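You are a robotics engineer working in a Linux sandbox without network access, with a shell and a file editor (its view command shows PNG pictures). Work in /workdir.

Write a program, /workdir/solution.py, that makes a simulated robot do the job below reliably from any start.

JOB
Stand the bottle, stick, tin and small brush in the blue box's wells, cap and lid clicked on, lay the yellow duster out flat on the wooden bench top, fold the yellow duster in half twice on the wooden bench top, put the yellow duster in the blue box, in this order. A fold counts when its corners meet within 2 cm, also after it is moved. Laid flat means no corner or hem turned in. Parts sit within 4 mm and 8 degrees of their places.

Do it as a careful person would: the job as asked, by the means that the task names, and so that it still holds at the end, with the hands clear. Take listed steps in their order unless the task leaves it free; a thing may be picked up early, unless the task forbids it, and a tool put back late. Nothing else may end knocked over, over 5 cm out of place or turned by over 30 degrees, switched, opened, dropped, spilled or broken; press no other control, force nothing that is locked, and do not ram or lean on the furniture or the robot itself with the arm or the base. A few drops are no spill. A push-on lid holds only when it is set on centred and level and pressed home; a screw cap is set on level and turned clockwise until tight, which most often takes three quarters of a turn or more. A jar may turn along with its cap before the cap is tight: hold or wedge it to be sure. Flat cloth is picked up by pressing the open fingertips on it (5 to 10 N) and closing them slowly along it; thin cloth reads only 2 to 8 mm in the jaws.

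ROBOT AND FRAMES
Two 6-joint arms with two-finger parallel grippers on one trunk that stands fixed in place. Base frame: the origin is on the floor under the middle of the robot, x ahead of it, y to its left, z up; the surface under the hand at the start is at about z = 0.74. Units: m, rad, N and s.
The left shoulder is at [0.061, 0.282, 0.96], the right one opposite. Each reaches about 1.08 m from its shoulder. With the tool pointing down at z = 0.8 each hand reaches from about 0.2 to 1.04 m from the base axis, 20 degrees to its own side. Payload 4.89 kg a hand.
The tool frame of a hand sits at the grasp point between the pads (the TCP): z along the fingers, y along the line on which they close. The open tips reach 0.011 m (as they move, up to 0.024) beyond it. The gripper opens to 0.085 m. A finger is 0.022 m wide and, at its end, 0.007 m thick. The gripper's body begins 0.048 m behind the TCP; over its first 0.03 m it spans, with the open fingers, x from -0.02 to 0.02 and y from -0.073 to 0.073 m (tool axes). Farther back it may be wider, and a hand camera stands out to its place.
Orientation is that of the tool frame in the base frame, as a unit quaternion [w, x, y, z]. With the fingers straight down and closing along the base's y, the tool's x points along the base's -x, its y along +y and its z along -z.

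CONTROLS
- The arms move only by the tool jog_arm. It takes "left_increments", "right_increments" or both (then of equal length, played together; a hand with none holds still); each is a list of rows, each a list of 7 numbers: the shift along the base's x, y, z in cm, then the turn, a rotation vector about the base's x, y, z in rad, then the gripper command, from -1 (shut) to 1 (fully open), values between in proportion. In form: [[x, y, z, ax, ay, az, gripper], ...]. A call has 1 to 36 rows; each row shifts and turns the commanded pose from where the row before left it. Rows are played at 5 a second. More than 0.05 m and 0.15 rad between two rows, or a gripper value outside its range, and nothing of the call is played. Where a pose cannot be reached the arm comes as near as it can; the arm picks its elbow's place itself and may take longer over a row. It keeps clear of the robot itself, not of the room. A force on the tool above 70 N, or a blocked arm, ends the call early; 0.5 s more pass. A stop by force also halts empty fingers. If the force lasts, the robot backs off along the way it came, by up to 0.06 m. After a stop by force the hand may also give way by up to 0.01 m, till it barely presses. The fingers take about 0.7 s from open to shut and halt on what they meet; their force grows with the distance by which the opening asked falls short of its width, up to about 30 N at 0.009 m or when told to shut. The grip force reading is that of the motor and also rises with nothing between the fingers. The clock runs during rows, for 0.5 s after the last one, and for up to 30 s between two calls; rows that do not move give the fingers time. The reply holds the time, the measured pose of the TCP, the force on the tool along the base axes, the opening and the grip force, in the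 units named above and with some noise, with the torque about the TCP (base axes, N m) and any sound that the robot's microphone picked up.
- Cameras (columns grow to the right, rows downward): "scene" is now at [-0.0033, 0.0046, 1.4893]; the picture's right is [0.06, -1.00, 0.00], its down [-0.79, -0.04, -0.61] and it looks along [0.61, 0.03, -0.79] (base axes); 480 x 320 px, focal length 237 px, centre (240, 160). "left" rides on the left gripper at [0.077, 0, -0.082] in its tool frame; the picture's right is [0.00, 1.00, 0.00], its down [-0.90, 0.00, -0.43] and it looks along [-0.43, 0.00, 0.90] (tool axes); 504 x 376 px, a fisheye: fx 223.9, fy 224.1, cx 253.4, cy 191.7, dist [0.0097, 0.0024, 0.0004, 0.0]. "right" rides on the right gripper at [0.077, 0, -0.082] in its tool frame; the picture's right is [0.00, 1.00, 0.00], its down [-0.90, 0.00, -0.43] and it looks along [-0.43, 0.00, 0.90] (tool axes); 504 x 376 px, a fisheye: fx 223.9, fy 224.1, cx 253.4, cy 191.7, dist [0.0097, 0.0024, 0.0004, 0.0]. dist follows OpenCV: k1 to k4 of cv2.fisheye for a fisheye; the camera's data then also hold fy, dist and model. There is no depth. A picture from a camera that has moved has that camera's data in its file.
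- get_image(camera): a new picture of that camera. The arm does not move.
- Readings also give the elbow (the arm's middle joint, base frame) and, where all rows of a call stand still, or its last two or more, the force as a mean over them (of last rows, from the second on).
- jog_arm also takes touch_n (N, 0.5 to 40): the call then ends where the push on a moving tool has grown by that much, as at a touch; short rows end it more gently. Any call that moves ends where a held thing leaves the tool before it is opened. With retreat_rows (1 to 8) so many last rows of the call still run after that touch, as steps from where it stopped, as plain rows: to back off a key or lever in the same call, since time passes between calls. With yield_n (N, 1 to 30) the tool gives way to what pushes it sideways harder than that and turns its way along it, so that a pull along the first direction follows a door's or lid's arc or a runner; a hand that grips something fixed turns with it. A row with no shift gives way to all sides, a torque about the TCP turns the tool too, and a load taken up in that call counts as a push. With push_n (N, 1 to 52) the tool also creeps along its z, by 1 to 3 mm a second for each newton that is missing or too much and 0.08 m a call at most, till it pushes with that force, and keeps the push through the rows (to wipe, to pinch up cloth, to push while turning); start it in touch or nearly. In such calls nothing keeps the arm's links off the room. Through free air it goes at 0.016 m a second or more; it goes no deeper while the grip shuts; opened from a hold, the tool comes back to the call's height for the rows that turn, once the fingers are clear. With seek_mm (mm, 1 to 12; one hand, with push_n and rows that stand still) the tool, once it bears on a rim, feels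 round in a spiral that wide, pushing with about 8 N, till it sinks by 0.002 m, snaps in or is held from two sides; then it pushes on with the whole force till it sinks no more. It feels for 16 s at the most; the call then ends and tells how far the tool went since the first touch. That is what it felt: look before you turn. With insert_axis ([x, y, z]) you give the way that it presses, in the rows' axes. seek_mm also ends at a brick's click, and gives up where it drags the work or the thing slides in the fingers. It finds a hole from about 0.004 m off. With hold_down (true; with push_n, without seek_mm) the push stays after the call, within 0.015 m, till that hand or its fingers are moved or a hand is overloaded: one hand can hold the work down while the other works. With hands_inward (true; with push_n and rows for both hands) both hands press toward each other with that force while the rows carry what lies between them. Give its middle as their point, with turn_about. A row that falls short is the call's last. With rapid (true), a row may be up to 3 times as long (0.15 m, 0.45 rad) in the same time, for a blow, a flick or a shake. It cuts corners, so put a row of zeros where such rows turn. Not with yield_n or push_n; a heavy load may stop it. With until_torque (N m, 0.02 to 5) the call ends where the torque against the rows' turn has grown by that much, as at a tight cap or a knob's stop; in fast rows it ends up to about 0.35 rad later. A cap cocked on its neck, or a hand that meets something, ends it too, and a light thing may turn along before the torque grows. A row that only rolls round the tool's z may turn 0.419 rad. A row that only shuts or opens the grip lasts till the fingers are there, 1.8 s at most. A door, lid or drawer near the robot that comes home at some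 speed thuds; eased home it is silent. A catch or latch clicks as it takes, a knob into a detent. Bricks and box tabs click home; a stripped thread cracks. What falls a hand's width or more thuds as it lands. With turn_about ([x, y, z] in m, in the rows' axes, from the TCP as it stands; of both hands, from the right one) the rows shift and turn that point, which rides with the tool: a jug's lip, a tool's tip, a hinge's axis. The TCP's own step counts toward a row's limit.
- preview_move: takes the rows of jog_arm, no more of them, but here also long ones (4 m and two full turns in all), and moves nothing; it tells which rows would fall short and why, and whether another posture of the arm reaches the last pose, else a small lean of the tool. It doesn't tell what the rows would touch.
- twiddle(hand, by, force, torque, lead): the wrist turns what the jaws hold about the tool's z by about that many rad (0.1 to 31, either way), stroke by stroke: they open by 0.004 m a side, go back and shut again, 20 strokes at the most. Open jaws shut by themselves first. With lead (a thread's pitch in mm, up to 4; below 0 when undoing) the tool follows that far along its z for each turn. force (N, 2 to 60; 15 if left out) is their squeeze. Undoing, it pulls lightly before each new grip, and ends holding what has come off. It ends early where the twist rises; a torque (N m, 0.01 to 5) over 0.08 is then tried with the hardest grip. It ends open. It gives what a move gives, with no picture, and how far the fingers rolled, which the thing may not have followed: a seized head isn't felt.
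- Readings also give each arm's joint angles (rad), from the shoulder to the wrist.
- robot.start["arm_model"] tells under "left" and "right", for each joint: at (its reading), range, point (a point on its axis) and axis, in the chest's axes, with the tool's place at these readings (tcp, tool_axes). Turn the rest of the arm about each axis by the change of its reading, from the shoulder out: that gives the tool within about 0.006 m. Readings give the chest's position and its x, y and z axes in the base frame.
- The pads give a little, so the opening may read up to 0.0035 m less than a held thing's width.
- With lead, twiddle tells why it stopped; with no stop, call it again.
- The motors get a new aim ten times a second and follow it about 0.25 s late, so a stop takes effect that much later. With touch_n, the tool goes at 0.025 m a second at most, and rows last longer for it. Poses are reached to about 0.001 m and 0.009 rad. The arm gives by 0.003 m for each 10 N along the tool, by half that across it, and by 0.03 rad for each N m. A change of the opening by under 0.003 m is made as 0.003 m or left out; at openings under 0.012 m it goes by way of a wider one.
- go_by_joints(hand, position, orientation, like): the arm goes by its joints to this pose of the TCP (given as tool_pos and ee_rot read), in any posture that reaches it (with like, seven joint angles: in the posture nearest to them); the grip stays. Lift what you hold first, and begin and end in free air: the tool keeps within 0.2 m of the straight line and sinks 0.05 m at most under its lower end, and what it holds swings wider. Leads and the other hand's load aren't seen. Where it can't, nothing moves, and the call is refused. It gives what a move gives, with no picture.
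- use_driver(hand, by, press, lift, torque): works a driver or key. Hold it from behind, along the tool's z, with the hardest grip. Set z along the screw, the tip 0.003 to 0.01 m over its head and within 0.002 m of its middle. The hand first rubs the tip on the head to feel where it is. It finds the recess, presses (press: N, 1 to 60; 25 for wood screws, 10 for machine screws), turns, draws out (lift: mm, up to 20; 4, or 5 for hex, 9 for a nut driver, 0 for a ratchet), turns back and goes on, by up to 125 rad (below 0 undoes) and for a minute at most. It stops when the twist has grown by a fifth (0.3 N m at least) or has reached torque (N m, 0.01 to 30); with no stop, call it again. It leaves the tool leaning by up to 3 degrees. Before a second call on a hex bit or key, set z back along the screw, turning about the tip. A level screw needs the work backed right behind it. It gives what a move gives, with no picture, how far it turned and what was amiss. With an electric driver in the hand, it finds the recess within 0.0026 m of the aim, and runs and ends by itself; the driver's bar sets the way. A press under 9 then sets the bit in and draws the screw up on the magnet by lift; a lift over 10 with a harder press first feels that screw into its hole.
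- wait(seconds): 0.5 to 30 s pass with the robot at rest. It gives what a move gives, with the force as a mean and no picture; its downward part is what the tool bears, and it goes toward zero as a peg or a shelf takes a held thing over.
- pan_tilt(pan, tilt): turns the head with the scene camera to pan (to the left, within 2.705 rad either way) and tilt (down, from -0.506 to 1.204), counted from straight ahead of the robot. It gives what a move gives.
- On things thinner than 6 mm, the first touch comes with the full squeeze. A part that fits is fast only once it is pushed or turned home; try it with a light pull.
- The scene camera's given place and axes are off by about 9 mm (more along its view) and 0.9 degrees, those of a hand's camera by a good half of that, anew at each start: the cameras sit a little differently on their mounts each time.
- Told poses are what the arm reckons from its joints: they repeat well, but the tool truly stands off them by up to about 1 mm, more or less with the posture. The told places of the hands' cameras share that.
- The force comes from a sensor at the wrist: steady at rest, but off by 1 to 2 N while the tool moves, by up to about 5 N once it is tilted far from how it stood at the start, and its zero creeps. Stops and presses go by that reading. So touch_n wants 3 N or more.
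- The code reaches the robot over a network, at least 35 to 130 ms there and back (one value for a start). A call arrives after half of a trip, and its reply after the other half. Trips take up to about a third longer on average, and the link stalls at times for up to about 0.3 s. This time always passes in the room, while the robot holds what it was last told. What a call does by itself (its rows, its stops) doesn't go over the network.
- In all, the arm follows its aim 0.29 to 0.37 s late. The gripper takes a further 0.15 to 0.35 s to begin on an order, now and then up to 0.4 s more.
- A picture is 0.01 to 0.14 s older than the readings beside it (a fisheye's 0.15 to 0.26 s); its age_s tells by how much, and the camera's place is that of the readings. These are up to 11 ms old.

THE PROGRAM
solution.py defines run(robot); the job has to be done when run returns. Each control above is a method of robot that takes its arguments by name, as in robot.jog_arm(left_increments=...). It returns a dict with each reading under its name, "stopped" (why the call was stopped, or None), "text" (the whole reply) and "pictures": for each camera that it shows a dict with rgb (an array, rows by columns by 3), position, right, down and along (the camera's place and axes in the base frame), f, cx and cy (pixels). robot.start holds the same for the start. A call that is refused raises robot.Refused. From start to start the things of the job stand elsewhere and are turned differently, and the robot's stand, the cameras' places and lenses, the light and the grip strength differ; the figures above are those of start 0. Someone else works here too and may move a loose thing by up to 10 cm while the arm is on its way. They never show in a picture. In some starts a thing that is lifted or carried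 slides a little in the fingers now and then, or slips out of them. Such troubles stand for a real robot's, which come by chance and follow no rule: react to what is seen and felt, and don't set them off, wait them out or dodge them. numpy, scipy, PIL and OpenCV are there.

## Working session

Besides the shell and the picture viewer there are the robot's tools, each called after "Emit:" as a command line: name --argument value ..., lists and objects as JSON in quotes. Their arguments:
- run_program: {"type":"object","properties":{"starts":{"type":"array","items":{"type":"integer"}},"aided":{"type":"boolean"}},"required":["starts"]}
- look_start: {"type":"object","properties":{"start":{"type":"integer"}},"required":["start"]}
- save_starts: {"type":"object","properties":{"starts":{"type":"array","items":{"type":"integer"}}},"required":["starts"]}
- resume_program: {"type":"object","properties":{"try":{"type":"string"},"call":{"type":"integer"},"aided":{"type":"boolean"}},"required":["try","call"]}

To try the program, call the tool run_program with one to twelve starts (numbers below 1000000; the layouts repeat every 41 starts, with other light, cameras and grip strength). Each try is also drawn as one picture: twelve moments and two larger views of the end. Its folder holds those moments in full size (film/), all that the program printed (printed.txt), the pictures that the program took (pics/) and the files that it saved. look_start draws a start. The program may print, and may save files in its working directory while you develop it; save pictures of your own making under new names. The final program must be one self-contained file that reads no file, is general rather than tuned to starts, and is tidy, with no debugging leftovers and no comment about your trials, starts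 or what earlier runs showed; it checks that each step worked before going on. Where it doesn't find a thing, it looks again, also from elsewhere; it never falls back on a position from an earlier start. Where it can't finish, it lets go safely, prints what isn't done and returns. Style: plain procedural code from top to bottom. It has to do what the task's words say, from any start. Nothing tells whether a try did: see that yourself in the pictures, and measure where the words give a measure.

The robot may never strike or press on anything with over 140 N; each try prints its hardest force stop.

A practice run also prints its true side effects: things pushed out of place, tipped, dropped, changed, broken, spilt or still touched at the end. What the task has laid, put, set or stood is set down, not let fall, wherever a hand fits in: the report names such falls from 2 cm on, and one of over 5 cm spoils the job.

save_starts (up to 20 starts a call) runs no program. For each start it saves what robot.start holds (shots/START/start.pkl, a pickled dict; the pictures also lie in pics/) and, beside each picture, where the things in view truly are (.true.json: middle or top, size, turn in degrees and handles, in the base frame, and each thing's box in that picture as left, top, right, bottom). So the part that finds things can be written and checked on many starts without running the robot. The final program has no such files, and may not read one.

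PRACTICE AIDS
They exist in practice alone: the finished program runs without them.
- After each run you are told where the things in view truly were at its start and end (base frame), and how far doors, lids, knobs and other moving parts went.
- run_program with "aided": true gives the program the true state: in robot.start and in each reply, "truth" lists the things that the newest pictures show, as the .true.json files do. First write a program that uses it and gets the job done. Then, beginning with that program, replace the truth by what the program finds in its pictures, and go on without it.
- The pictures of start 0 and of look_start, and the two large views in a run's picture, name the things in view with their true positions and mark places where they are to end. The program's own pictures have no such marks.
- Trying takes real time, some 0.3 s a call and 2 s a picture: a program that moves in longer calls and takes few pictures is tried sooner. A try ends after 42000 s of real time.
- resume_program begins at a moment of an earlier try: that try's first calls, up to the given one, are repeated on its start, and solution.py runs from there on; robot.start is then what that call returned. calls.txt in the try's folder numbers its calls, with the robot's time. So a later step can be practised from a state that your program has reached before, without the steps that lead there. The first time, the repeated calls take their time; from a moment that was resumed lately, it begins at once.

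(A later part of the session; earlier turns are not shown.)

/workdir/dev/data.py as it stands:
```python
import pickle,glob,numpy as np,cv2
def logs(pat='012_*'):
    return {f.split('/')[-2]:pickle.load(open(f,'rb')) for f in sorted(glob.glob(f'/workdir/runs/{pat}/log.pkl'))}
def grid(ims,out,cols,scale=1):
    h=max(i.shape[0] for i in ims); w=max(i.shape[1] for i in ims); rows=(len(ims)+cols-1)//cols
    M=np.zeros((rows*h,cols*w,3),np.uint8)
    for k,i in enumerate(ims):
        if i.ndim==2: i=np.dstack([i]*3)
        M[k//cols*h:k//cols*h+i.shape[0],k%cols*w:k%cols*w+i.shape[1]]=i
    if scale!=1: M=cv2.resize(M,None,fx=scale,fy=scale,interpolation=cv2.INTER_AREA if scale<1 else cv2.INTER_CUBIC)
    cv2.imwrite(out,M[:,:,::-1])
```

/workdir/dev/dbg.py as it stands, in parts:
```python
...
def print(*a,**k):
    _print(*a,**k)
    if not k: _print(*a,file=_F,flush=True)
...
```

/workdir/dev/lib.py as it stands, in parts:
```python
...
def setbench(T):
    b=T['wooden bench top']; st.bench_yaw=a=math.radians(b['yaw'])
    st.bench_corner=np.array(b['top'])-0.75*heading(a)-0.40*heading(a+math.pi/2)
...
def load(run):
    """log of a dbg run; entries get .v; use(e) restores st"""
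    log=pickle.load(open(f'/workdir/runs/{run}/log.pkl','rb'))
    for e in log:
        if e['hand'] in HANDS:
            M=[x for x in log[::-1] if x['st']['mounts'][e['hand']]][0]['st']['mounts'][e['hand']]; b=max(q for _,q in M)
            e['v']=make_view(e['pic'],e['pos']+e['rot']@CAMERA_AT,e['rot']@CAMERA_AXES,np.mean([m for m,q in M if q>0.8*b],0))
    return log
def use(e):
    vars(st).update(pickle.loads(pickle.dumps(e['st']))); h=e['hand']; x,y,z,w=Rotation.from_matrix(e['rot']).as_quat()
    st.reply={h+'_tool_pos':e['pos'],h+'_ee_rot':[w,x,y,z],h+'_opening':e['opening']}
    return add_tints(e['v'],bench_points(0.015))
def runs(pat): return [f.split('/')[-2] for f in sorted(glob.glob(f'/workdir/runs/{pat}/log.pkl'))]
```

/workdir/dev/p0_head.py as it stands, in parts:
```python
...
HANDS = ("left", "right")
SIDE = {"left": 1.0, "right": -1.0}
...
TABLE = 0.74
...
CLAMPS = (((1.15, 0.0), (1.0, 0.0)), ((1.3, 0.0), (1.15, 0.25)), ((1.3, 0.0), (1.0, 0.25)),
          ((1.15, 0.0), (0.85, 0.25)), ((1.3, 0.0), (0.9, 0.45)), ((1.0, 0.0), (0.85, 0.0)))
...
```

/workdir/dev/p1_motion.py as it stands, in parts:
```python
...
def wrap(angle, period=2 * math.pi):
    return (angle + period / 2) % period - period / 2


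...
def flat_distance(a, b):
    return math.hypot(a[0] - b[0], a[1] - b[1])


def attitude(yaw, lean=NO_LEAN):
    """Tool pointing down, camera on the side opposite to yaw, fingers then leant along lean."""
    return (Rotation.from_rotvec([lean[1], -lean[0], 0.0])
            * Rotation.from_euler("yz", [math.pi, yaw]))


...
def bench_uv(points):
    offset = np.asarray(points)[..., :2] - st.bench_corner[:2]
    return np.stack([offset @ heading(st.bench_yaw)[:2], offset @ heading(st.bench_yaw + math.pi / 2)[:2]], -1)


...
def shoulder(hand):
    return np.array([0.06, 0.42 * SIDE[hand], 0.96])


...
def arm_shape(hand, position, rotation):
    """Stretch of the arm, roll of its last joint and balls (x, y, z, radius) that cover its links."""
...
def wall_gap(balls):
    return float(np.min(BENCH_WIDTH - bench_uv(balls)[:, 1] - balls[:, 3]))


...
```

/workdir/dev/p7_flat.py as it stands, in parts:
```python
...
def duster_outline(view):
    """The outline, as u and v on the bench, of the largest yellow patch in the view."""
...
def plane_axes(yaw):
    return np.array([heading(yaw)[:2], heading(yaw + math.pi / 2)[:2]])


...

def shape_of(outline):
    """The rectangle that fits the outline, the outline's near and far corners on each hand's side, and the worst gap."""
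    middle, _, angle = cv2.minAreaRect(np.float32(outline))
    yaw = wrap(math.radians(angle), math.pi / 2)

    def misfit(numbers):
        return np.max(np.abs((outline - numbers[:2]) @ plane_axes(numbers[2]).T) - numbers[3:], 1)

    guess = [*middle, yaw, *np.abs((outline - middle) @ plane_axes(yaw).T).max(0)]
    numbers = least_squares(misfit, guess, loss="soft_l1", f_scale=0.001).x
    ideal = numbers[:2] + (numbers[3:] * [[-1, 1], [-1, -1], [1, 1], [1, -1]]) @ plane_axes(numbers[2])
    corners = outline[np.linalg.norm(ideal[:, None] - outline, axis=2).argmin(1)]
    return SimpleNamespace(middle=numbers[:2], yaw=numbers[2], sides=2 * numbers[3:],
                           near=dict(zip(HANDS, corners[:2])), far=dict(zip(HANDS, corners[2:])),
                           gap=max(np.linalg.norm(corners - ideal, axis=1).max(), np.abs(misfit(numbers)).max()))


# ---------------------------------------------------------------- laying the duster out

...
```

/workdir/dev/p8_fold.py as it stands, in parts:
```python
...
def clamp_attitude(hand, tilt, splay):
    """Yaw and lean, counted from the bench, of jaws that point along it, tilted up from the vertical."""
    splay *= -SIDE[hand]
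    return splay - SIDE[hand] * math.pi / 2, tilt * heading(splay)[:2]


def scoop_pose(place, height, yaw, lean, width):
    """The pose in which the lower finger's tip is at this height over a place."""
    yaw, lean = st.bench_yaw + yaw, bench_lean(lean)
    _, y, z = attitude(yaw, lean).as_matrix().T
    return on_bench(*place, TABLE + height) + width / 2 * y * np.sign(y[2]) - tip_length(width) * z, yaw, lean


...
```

View /tmp/m.png

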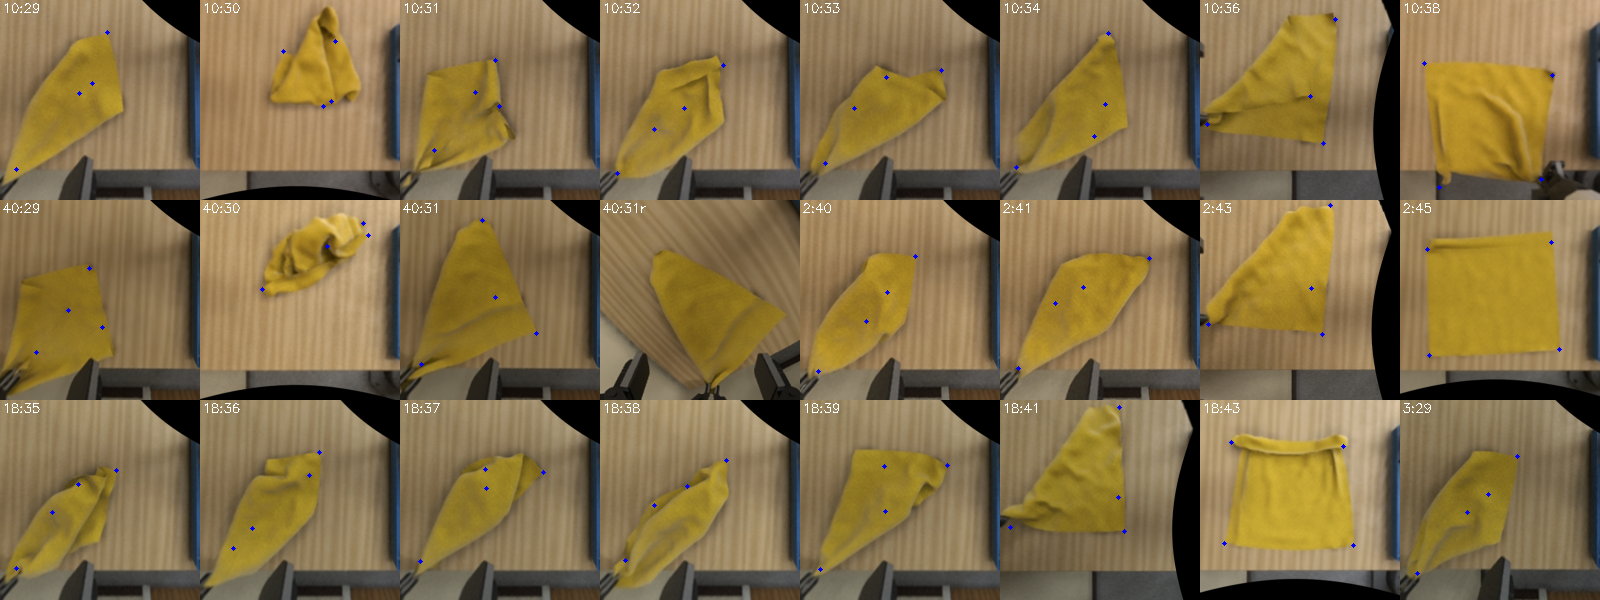

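```bash
cd /workdir/dev; cat > t16.py <<'E'
from lib import *
import json
def T_(s):
    j=json.load(open(glob.glob(f'/workdir/shots/{s}/**/*scene*.true.json',recursive=True)[0])); j=j if isinstance(j,list) else j.get('things',j)
    return {t['name']:t for t in j}
names=['f1','f2','f3','elb','elb2','outer','w1m','inner','inner2','wrist','g1','g2','cam','u0','u1','u2','u3']
def balls(h,p,yaw,lean):
    _,_,b=arm_shape(h,p,attitude(yaw,lean)); e2=b[4,:3]; s0=shoulder(h)+e2-b[3,:3]
    return np.r_[b,[[*(s0+(e2-s0)*k),r] for k,r in((0,.07),(.25,.055),(.5,.055),(.75,.055))]]
def gap(L,R,lane=.52,half=.127,pts=((-0.045,0.04),(-0.04,-0.026),(-0.003,0.002))):
    out=[]
    for u,z in pts:
        B={h:balls(h,*scoop_pose((u,lane+SIDE[h]*half),z,*clamp_attitude(h,*a),.055)) for h,a in zip(HANDS,(L,R))}
        d=np.linalg.norm(B['left'][:,None,:3]-B['right'][:,:3],axis=2)-B['left'][:,None,3]-B['right'][:,3]
        i,j=np.unravel_index(d.argmin(),d.shape); out.append((round(1000*d.min()),names[i],names[j],round(1000*wall_gap(B['left']))))
    return min(out)
if __name__=='__main__':
  for s in (13,0,1):
    setbench(T_(s)); print(s)
    for L,R in CLAMPS+(((1.15,0),(.7,.25)),((1.15,0),(.7,0)),((1.15,0),(.6,.25)),((1.15,.15),(.7,.25)),((1.0,0),(.7,.25))): print('  ',L,R,gap(L,R),gap(L,R,.48),gap(L,R,.48,.052))
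E
python3 t16.py
```

```text
13
   (1.15, 0.0) (1.0, 0.0) (10, 'u1', 'inner', 47) (7, 'u0', 'inner', 87) (-9, 'inner', 'wrist', 162)
   (1.3, 0.0) (1.15, 0.25) (-11, 'u0', 'inner', 47) (-13, 'u0', 'wrist', 87) (-1, 'u0', 'inner2', 119)
   (1.3, 0.0) (1.0, 0.25) (5, 'u0', 'inner', 47) (-3, 'u0', 'wrist', 87) (15, 'u0', 'inner2', 119)
   (1.15, 0.0) (0.85, 0.25) (29, 'u1', 'wrist', 47) (20, 'u1', 'wrist', 87) (38, 'u1', 'inner', 162)
   (1.3, 0.0) (0.9, 0.45) (24, 'u1', 'wrist', 47) (9, 'u0', 'wrist', 87) (20, 'u1', 'wrist', 119)
   (1.0, 0.0) (0.85, 0.0) (30, 'u1', 'inner', 47) (32, 'u1', 'inner', 87) (-10, 'inner', 'wrist', 162)
   (1.15, 0) (0.7, 0.25) (48, 'u1', 'wrist', 47) (39, 'u1', 'wrist', 87) (50, 'g2', 'g2', 109)
   (1.15, 0) (0.7, 0) (53, 'u1', 'inner', 47) (43, 'u1', 'wrist', 87) (36, 'g2', 'g2', 109)
   (1.15, 0) (0.6, 0.25) (67, 'u1', 'wrist', 47) (57, 'u1', 'wrist', 87) (54, 'g2', 'g2', 109)
   (1.15, 0.15) (0.7, 0.25) (53, 'u1', 'wrist', 36) (43, 'u1', 'wrist', 76) (60, 'inner2', 'wrist', 151)
   (1.0, 0) (0.7, 0.25) (56, 'u1', 'wrist', 47) (44, 'u1', 'wrist', 87) (41, 'inner', 'wrist', 162)
0
   (1.15, 0.0) (1.0, 0.0) (15, 'u1', 'inner2', 47) (10, 'u1', 'inner', 87) (-15, 'inner', 'wrist', 162)
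   (1.3, 0.0) (1.15, 0.25) (-1, 'u0', 'inner2', 47) (-10, 'u0', 'inner', 87) (16, 'u0', 'inner2', 162)
   (1.3, 0.0) (1.0, 0.25) (15, 'u0', 'inner2', 47) (6, 'u0', 'inner', 87) (27, 'u1', 'inner', 162)
   (1.15, 0.0) (0.85, 0.25) (40, 'u0', 'inner2', 47) (32, 'u1', 'wrist', 87) (38, 'inner', 'wrist', 162)
   (1.3, 0.0) (0.9, 0.45) (31, 'u1', 'wrist', 47) (24, 'u1', 'wrist', 87) (43, 'u1', 'wrist', 162)
   (1.0, 0.0) (0.85, 0.0) (37, 'u1', 'inner2', 47) (31, 'u1', 'inner', 87) (-16, 'inner', 'wrist', 162)
   (1.15, 0) (0.7, 0.25) (61, 'u1', 'inner', 47) (52, 'u1', 'wrist', 87) (50, 'g2', 'g2', 162)
   (1.15, 0) (0.7, 0) (57, 'u1', 'inner', 47) (53, 'u1', 'inner', 87) (36, 'g2', 'g2', 162)
   (1.15, 0) (0.6, 0.25) (78, 'u1', 'inner', 47) (71, 'u1', 'wrist', 87) (54, 'g2', 'g2', 162)
   (1.15, 0.15) (0.7, 0.25) (64, 'u1', 'inner', 36) (57, 'u1', 'wrist', 76) (53, 'inner2', 'wrist', 151)
   (1.0, 0) (0.7, 0.25) (63, 'u1', 'inner', 47) (60, 'u1', 'wrist', 87) (35, 'inner', 'wrist', 162)
1
   (1.15, 0.0) (1.0, 0.0) (47, 'u1', 'inner', 47) (48, 'u1', 'inner', 87) (11, 'wrist', 'wrist', 124)
   (1.3, 0.0) (1.15, 0.25) (39, 'u0', 'inner', 47) (36, 'u0', 'wrist', 87) (48, 'g2', 'g2', 95)
   (1.3, 0.0) (1.0, 0.25) (46, 'u1', 'wrist', 47) (40, 'u1', 'wrist', 87) (50, 'g2', 'g2', 95)
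   (1.15, 0.0) (0.85, 0.25) (68, 'u1', 'wrist', 47) (58, 'u1', 'wrist', 87) (46, 'g2', 'g2', 124)
   (1.3, 0.0) (0.9, 0.45) (60, 'u1', 'wrist', 47) (61, 'u1', 'wrist', 87) (61, 'u2', 'wrist', 128)
   (1.0, 0.0) (0.85, 0.0) (70, 'u1', 'inner', 47) (70, 'u1', 'inner', 87) (7, 'inner', 'wrist', 162)
   (1.15, 0) (0.7, 0.25) (88, 'u2', 'wrist', 47) (82, 'u1', 'wrist', 87) (50, 'g2', 'g2', 124)
   (1.15, 0) (0.7, 0) (85, 'u2', 'wrist', 47) (81, 'u2', 'wrist', 87) (36, 'g2', 'g2', 124)
   (1.15, 0) (0.6, 0.25) (99, 'u2', 'wrist', 47) (100, 'u2', 'wrist', 87) (54, 'g2', 'g2', 124)
   (1.15, 0.15) (0.7, 0.25) (95, 'u1', 'wrist', 36) (85, 'u1', 'wrist', 76) (64, 'g2', 'g2', 136)
   (1.0, 0) (0.7, 0.25) (98, 'u2', 'wrist', 47) (88, 'u1', 'wrist', 87) (42, 'g2', 'g2', 161)
```

```bash
cd /workdir/dev; python3 - <<'E'
s=open('p7_flat.py').read()
i=s.index('def shape_of(outline):'); j=s.index('# ---------------------------------------------------------------- laying')
s=s[:i]+'''def outline_corner(points):
    """Where the two edges meet, for an outline that has its corner at about the origin and its inside below zero."""
    nearest = points[np.argmin(np.linalg.norm(points, axis=1))]
    edges = [points[(points[:, k] > points[:, 1 - k]) & (np.abs(points[:, 1 - k] + 0.024) < 0.015), k] for k in (0, 1)]
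    if min(len(edge) for edge in edges) < 10:
        return nearest
    corner = np.array([np.median(edge) for edge in edges])
    return corner if flat_distance(corner, nearest) < 0.012 else nearest


def shape_of(outline):
    """The rectangle that fits the outline, the outline's near and far corners on each hand's side, and the worst gap."""
    middle, _, angle = cv2.minAreaRect(np.float32(outline))
    yaw = wrap(math.radians(angle), math.pi / 2)

    def misfit(numbers):
        return np.max(np.abs((outline - numbers[:2]) @ plane_axes(numbers[2]).T) - numbers[3:], 1)

    guess = [*middle, yaw, *np.abs((outline - middle) @ plane_axes(yaw).T).max(0)]
    numbers = least_squares(misfit, guess, loss="soft_l1", f_scale=0.001).x
    middle, axes, half = numbers[:2], plane_axes(numbers[2]), numbers[3:]
    corners, gaps = [], [np.abs(misfit(numbers)).max()]
    for signs in np.array([[-1, 1], [-1, -1], [1, 1], [1, -1]]):
        points = (outline - middle) @ axes.T * signs - half
        corners.append(middle + (outline_corner(points) + half) * signs @ axes)
        gaps.append(np.linalg.norm(points, axis=1).min())
    return SimpleNamespace(middle=middle, yaw=numbers[2], sides=2 * half, gap=max(gaps),
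                           near=dict(zip(HANDS, corners[:2])), far=dict(zip(HANDS, corners[2:])))


'''+s[j:]
open('p7_flat.py','w').write(s)
E
cat > t17.py <<'E'
from lib import *
E=[]
for r in runs(sys.argv[1]+'_*'):
    log=load(r)
    for i,e in enumerate(log):
        if e['hand']=='left' and e['tag'].startswith('see_duster') and 'lay_sheet' not in e['tag'] and e['truth']['yellow duster']['lies_open']>0.84:
            v=use(e); o=duster_outline(v); s=shape_of(o)
            C=np.array([[*bench_uv(np.array(c)),c[2]-TABLE] for c in e['truth']['yellow duster']['own_corners']])
            P=[s.near['left'],s.near['right'],s.far['left'],s.far['right']]; M=[C[np.argmin(np.linalg.norm(C[:,:2]-p,axis=1))] for p in P]
            print(r[9:],i,'hang' if 'hang_over' in e['tag'] else 'flat',e['truth']['yellow duster']['lies_open'],'sides',(1000*s.sides).round(),'gap %.0f area %.0f'%(1000*s.gap,1e4*cv2.contourArea(np.float32(o))),'err',' | '.join('%.0f %.0f z%.0f'%(*(1000*(p-m[:2])),1000*m[2]) for p,m in zip(P,M)))
E
python3 t17.py 046
```

```text
0 41 flat 0.92 sides [314. 284.] gap 22 area 900 err 1 26 z1 | -1 -6 z1 | 4 -25 z4 | 2 -0 z1
0 44 flat 0.97 sides [315. 309.] gap 6 area 974 err -4 3 z1 | 0 -1 z4 | -2 -1 z1 | 0 1 z6
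0 45 flat 0.99 sides [308. 310.] gap 11 area 951 err 2 3 z-10 | 10 -2 z-2 | -1 -1 z1 | 1 -0 z5
1 43 flat 0.86 sides [270. 306.] gap 30 area 808 err -7 4 z-65 | 23 11 z3 | 1 1 z8 | -3 1 z1
1 44 flat 0.97 sides [314. 306.] gap 7 area 964 err -1 1 z1 | 0 -2 z6 | 2 3 z9 | -1 2 z1
1 45 flat 0.97 sides [308. 307.] gap 6 area 947 err 2 1 z-5 | 1 -4 z2 | 1 3 z9 | -2 1 z1
13 35 flat 0.86 sides [272. 308.] gap 30 area 815 err -1 4 z-67 | 12 18 z2 | 1 1 z11 | -1 -2 z1
13 36 flat 0.98 sides [314. 309.] gap 8 area 970 err -0 2 z1 | 0 -2 z1 | 2 1 z11 | -0 -1 z1
13 37 flat 0.97 sides [306. 309.] gap 10 area 944 err 2 3 z-7 | 6 -2 z-10 | 1 0 z11 | -3 -1 z1
13 38 flat 0.97 sides [305. 309.] gap 10 area 940 err 4 3 z-7 | 8 -3 z-10 | 1 -0 z11 | -1 -2 z1
13 39 flat 0.92 sides [285. 309.] gap 10 area 881 err 11 3 z-23 | 5 -1 z-31 | -1 1 z11 | -2 -3 z1
2 45 flat 0.89 sides [283. 310.] gap 11 area 875 err -4 1 z5 | -2 -3 z1 | 22 3 z3 | 26 -1 z2
2 47 flat 0.87 sides [270. 312.] gap 24 area 824 err 3 6 z-63 | 2 7 z1 | 7 2 z21 | -2 -3 z2
2 48 flat 0.97 sides [315. 310.] gap 5 area 976 err -2 4 z5 | 1 -4 z1 | 8 4 z22 | -0 -2 z2
26 36 flat 0.96 sides [314. 305.] gap 7 area 956 err -2 -2 z1 | -2 -5 z1 | -0 1 z1 | 1 1 z1
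26 37 flat 0.98 sides [305. 308.] gap 12 area 937 err 3 -2 z-6 | 3 -6 z-12 | -4 -0 z1 | -0 0 z1
3 39 flat 0.95 sides [314. 302.] gap 15 area 946 err -0 -1 z2 | 0 -2 z2 | -2 -2 z1 | 4 8 z1
3 40 flat 0.97 sides [309. 305.] gap 11 area 938 err 1 -1 z2 | 7 -3 z-6 | -3 -1 z1 | 3 8 z1
32 41 flat 0.86 sides [308. 286.] gap 58 area 843 err 5 -9 z10 | 1 -1 z1 | 31 38 z4 | 11 2 z2
32 44 flat 0.97 sides [314. 304.] gap 16 area 951 err 3 3 z1 | 3 -1 z1 | 6 -1 z9 | 9 -1 z6
39 33 flat 0.9 sides [283. 310.] gap 15 area 874 err -2 -1 z2 | -4 -5 z16 | -3 -6 z6 | 27 -4 z2
39 35 flat 0.87 sides [271. 311.] gap 27 area 825 err 5 4 z-64 | 30 12 z8 | 4 -0 z15 | -0 -3 z1
39 36 flat 0.98 sides [297. 310.] gap 15 area 925 err 15 2 z1 | 8 -4 z10 | 5 2 z14 | 2 -3 z1
39 37 flat 0.93 sides [282. 311.] gap 10 area 876 err 9 2 z-29 | 15 -5 z-27 | 3 1 z13 | -0 -3 z1
39 38 flat 0.92 sides [256. 310.] gap 12 area 798 err 29 1 z-29 | 32 -4 z-27 | 3 0 z13 | -0 -3 z1
39 41 flat 0.85 sides [267. 312.] gap 13 area 837 err -26 -2 z2 | -45 -8 z1 | 3 -0 z11 | 1 -2 z1
5 41 flat 0.97 sides [313. 305.] gap 11 area 951 err -1 -3 z0 | -2 -4 z1 | 2 -0 z1 | 3 1 z1
5 42 flat 0.98 sides [304. 308.] gap 8 area 934 err 2 -3 z-8 | 4 -4 z-12 | 1 -1 z1 | 0 -0 z1
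5 43 flat 0.95 sides [297. 307.] gap 10 area 915 err 2 -6 z-9 | 7 -5 z-18 | 0 -1 z1 | 0 0 z1
```

```bash
cd /workdir/dev; rm -f /tmp/m.png; python3 show.py -n 6 -s 260 046s0:46r,47r,48r,49r 046s26:47r,48r,49r,50r,38r,39r,40r,41r
```

```text
(no output)
```

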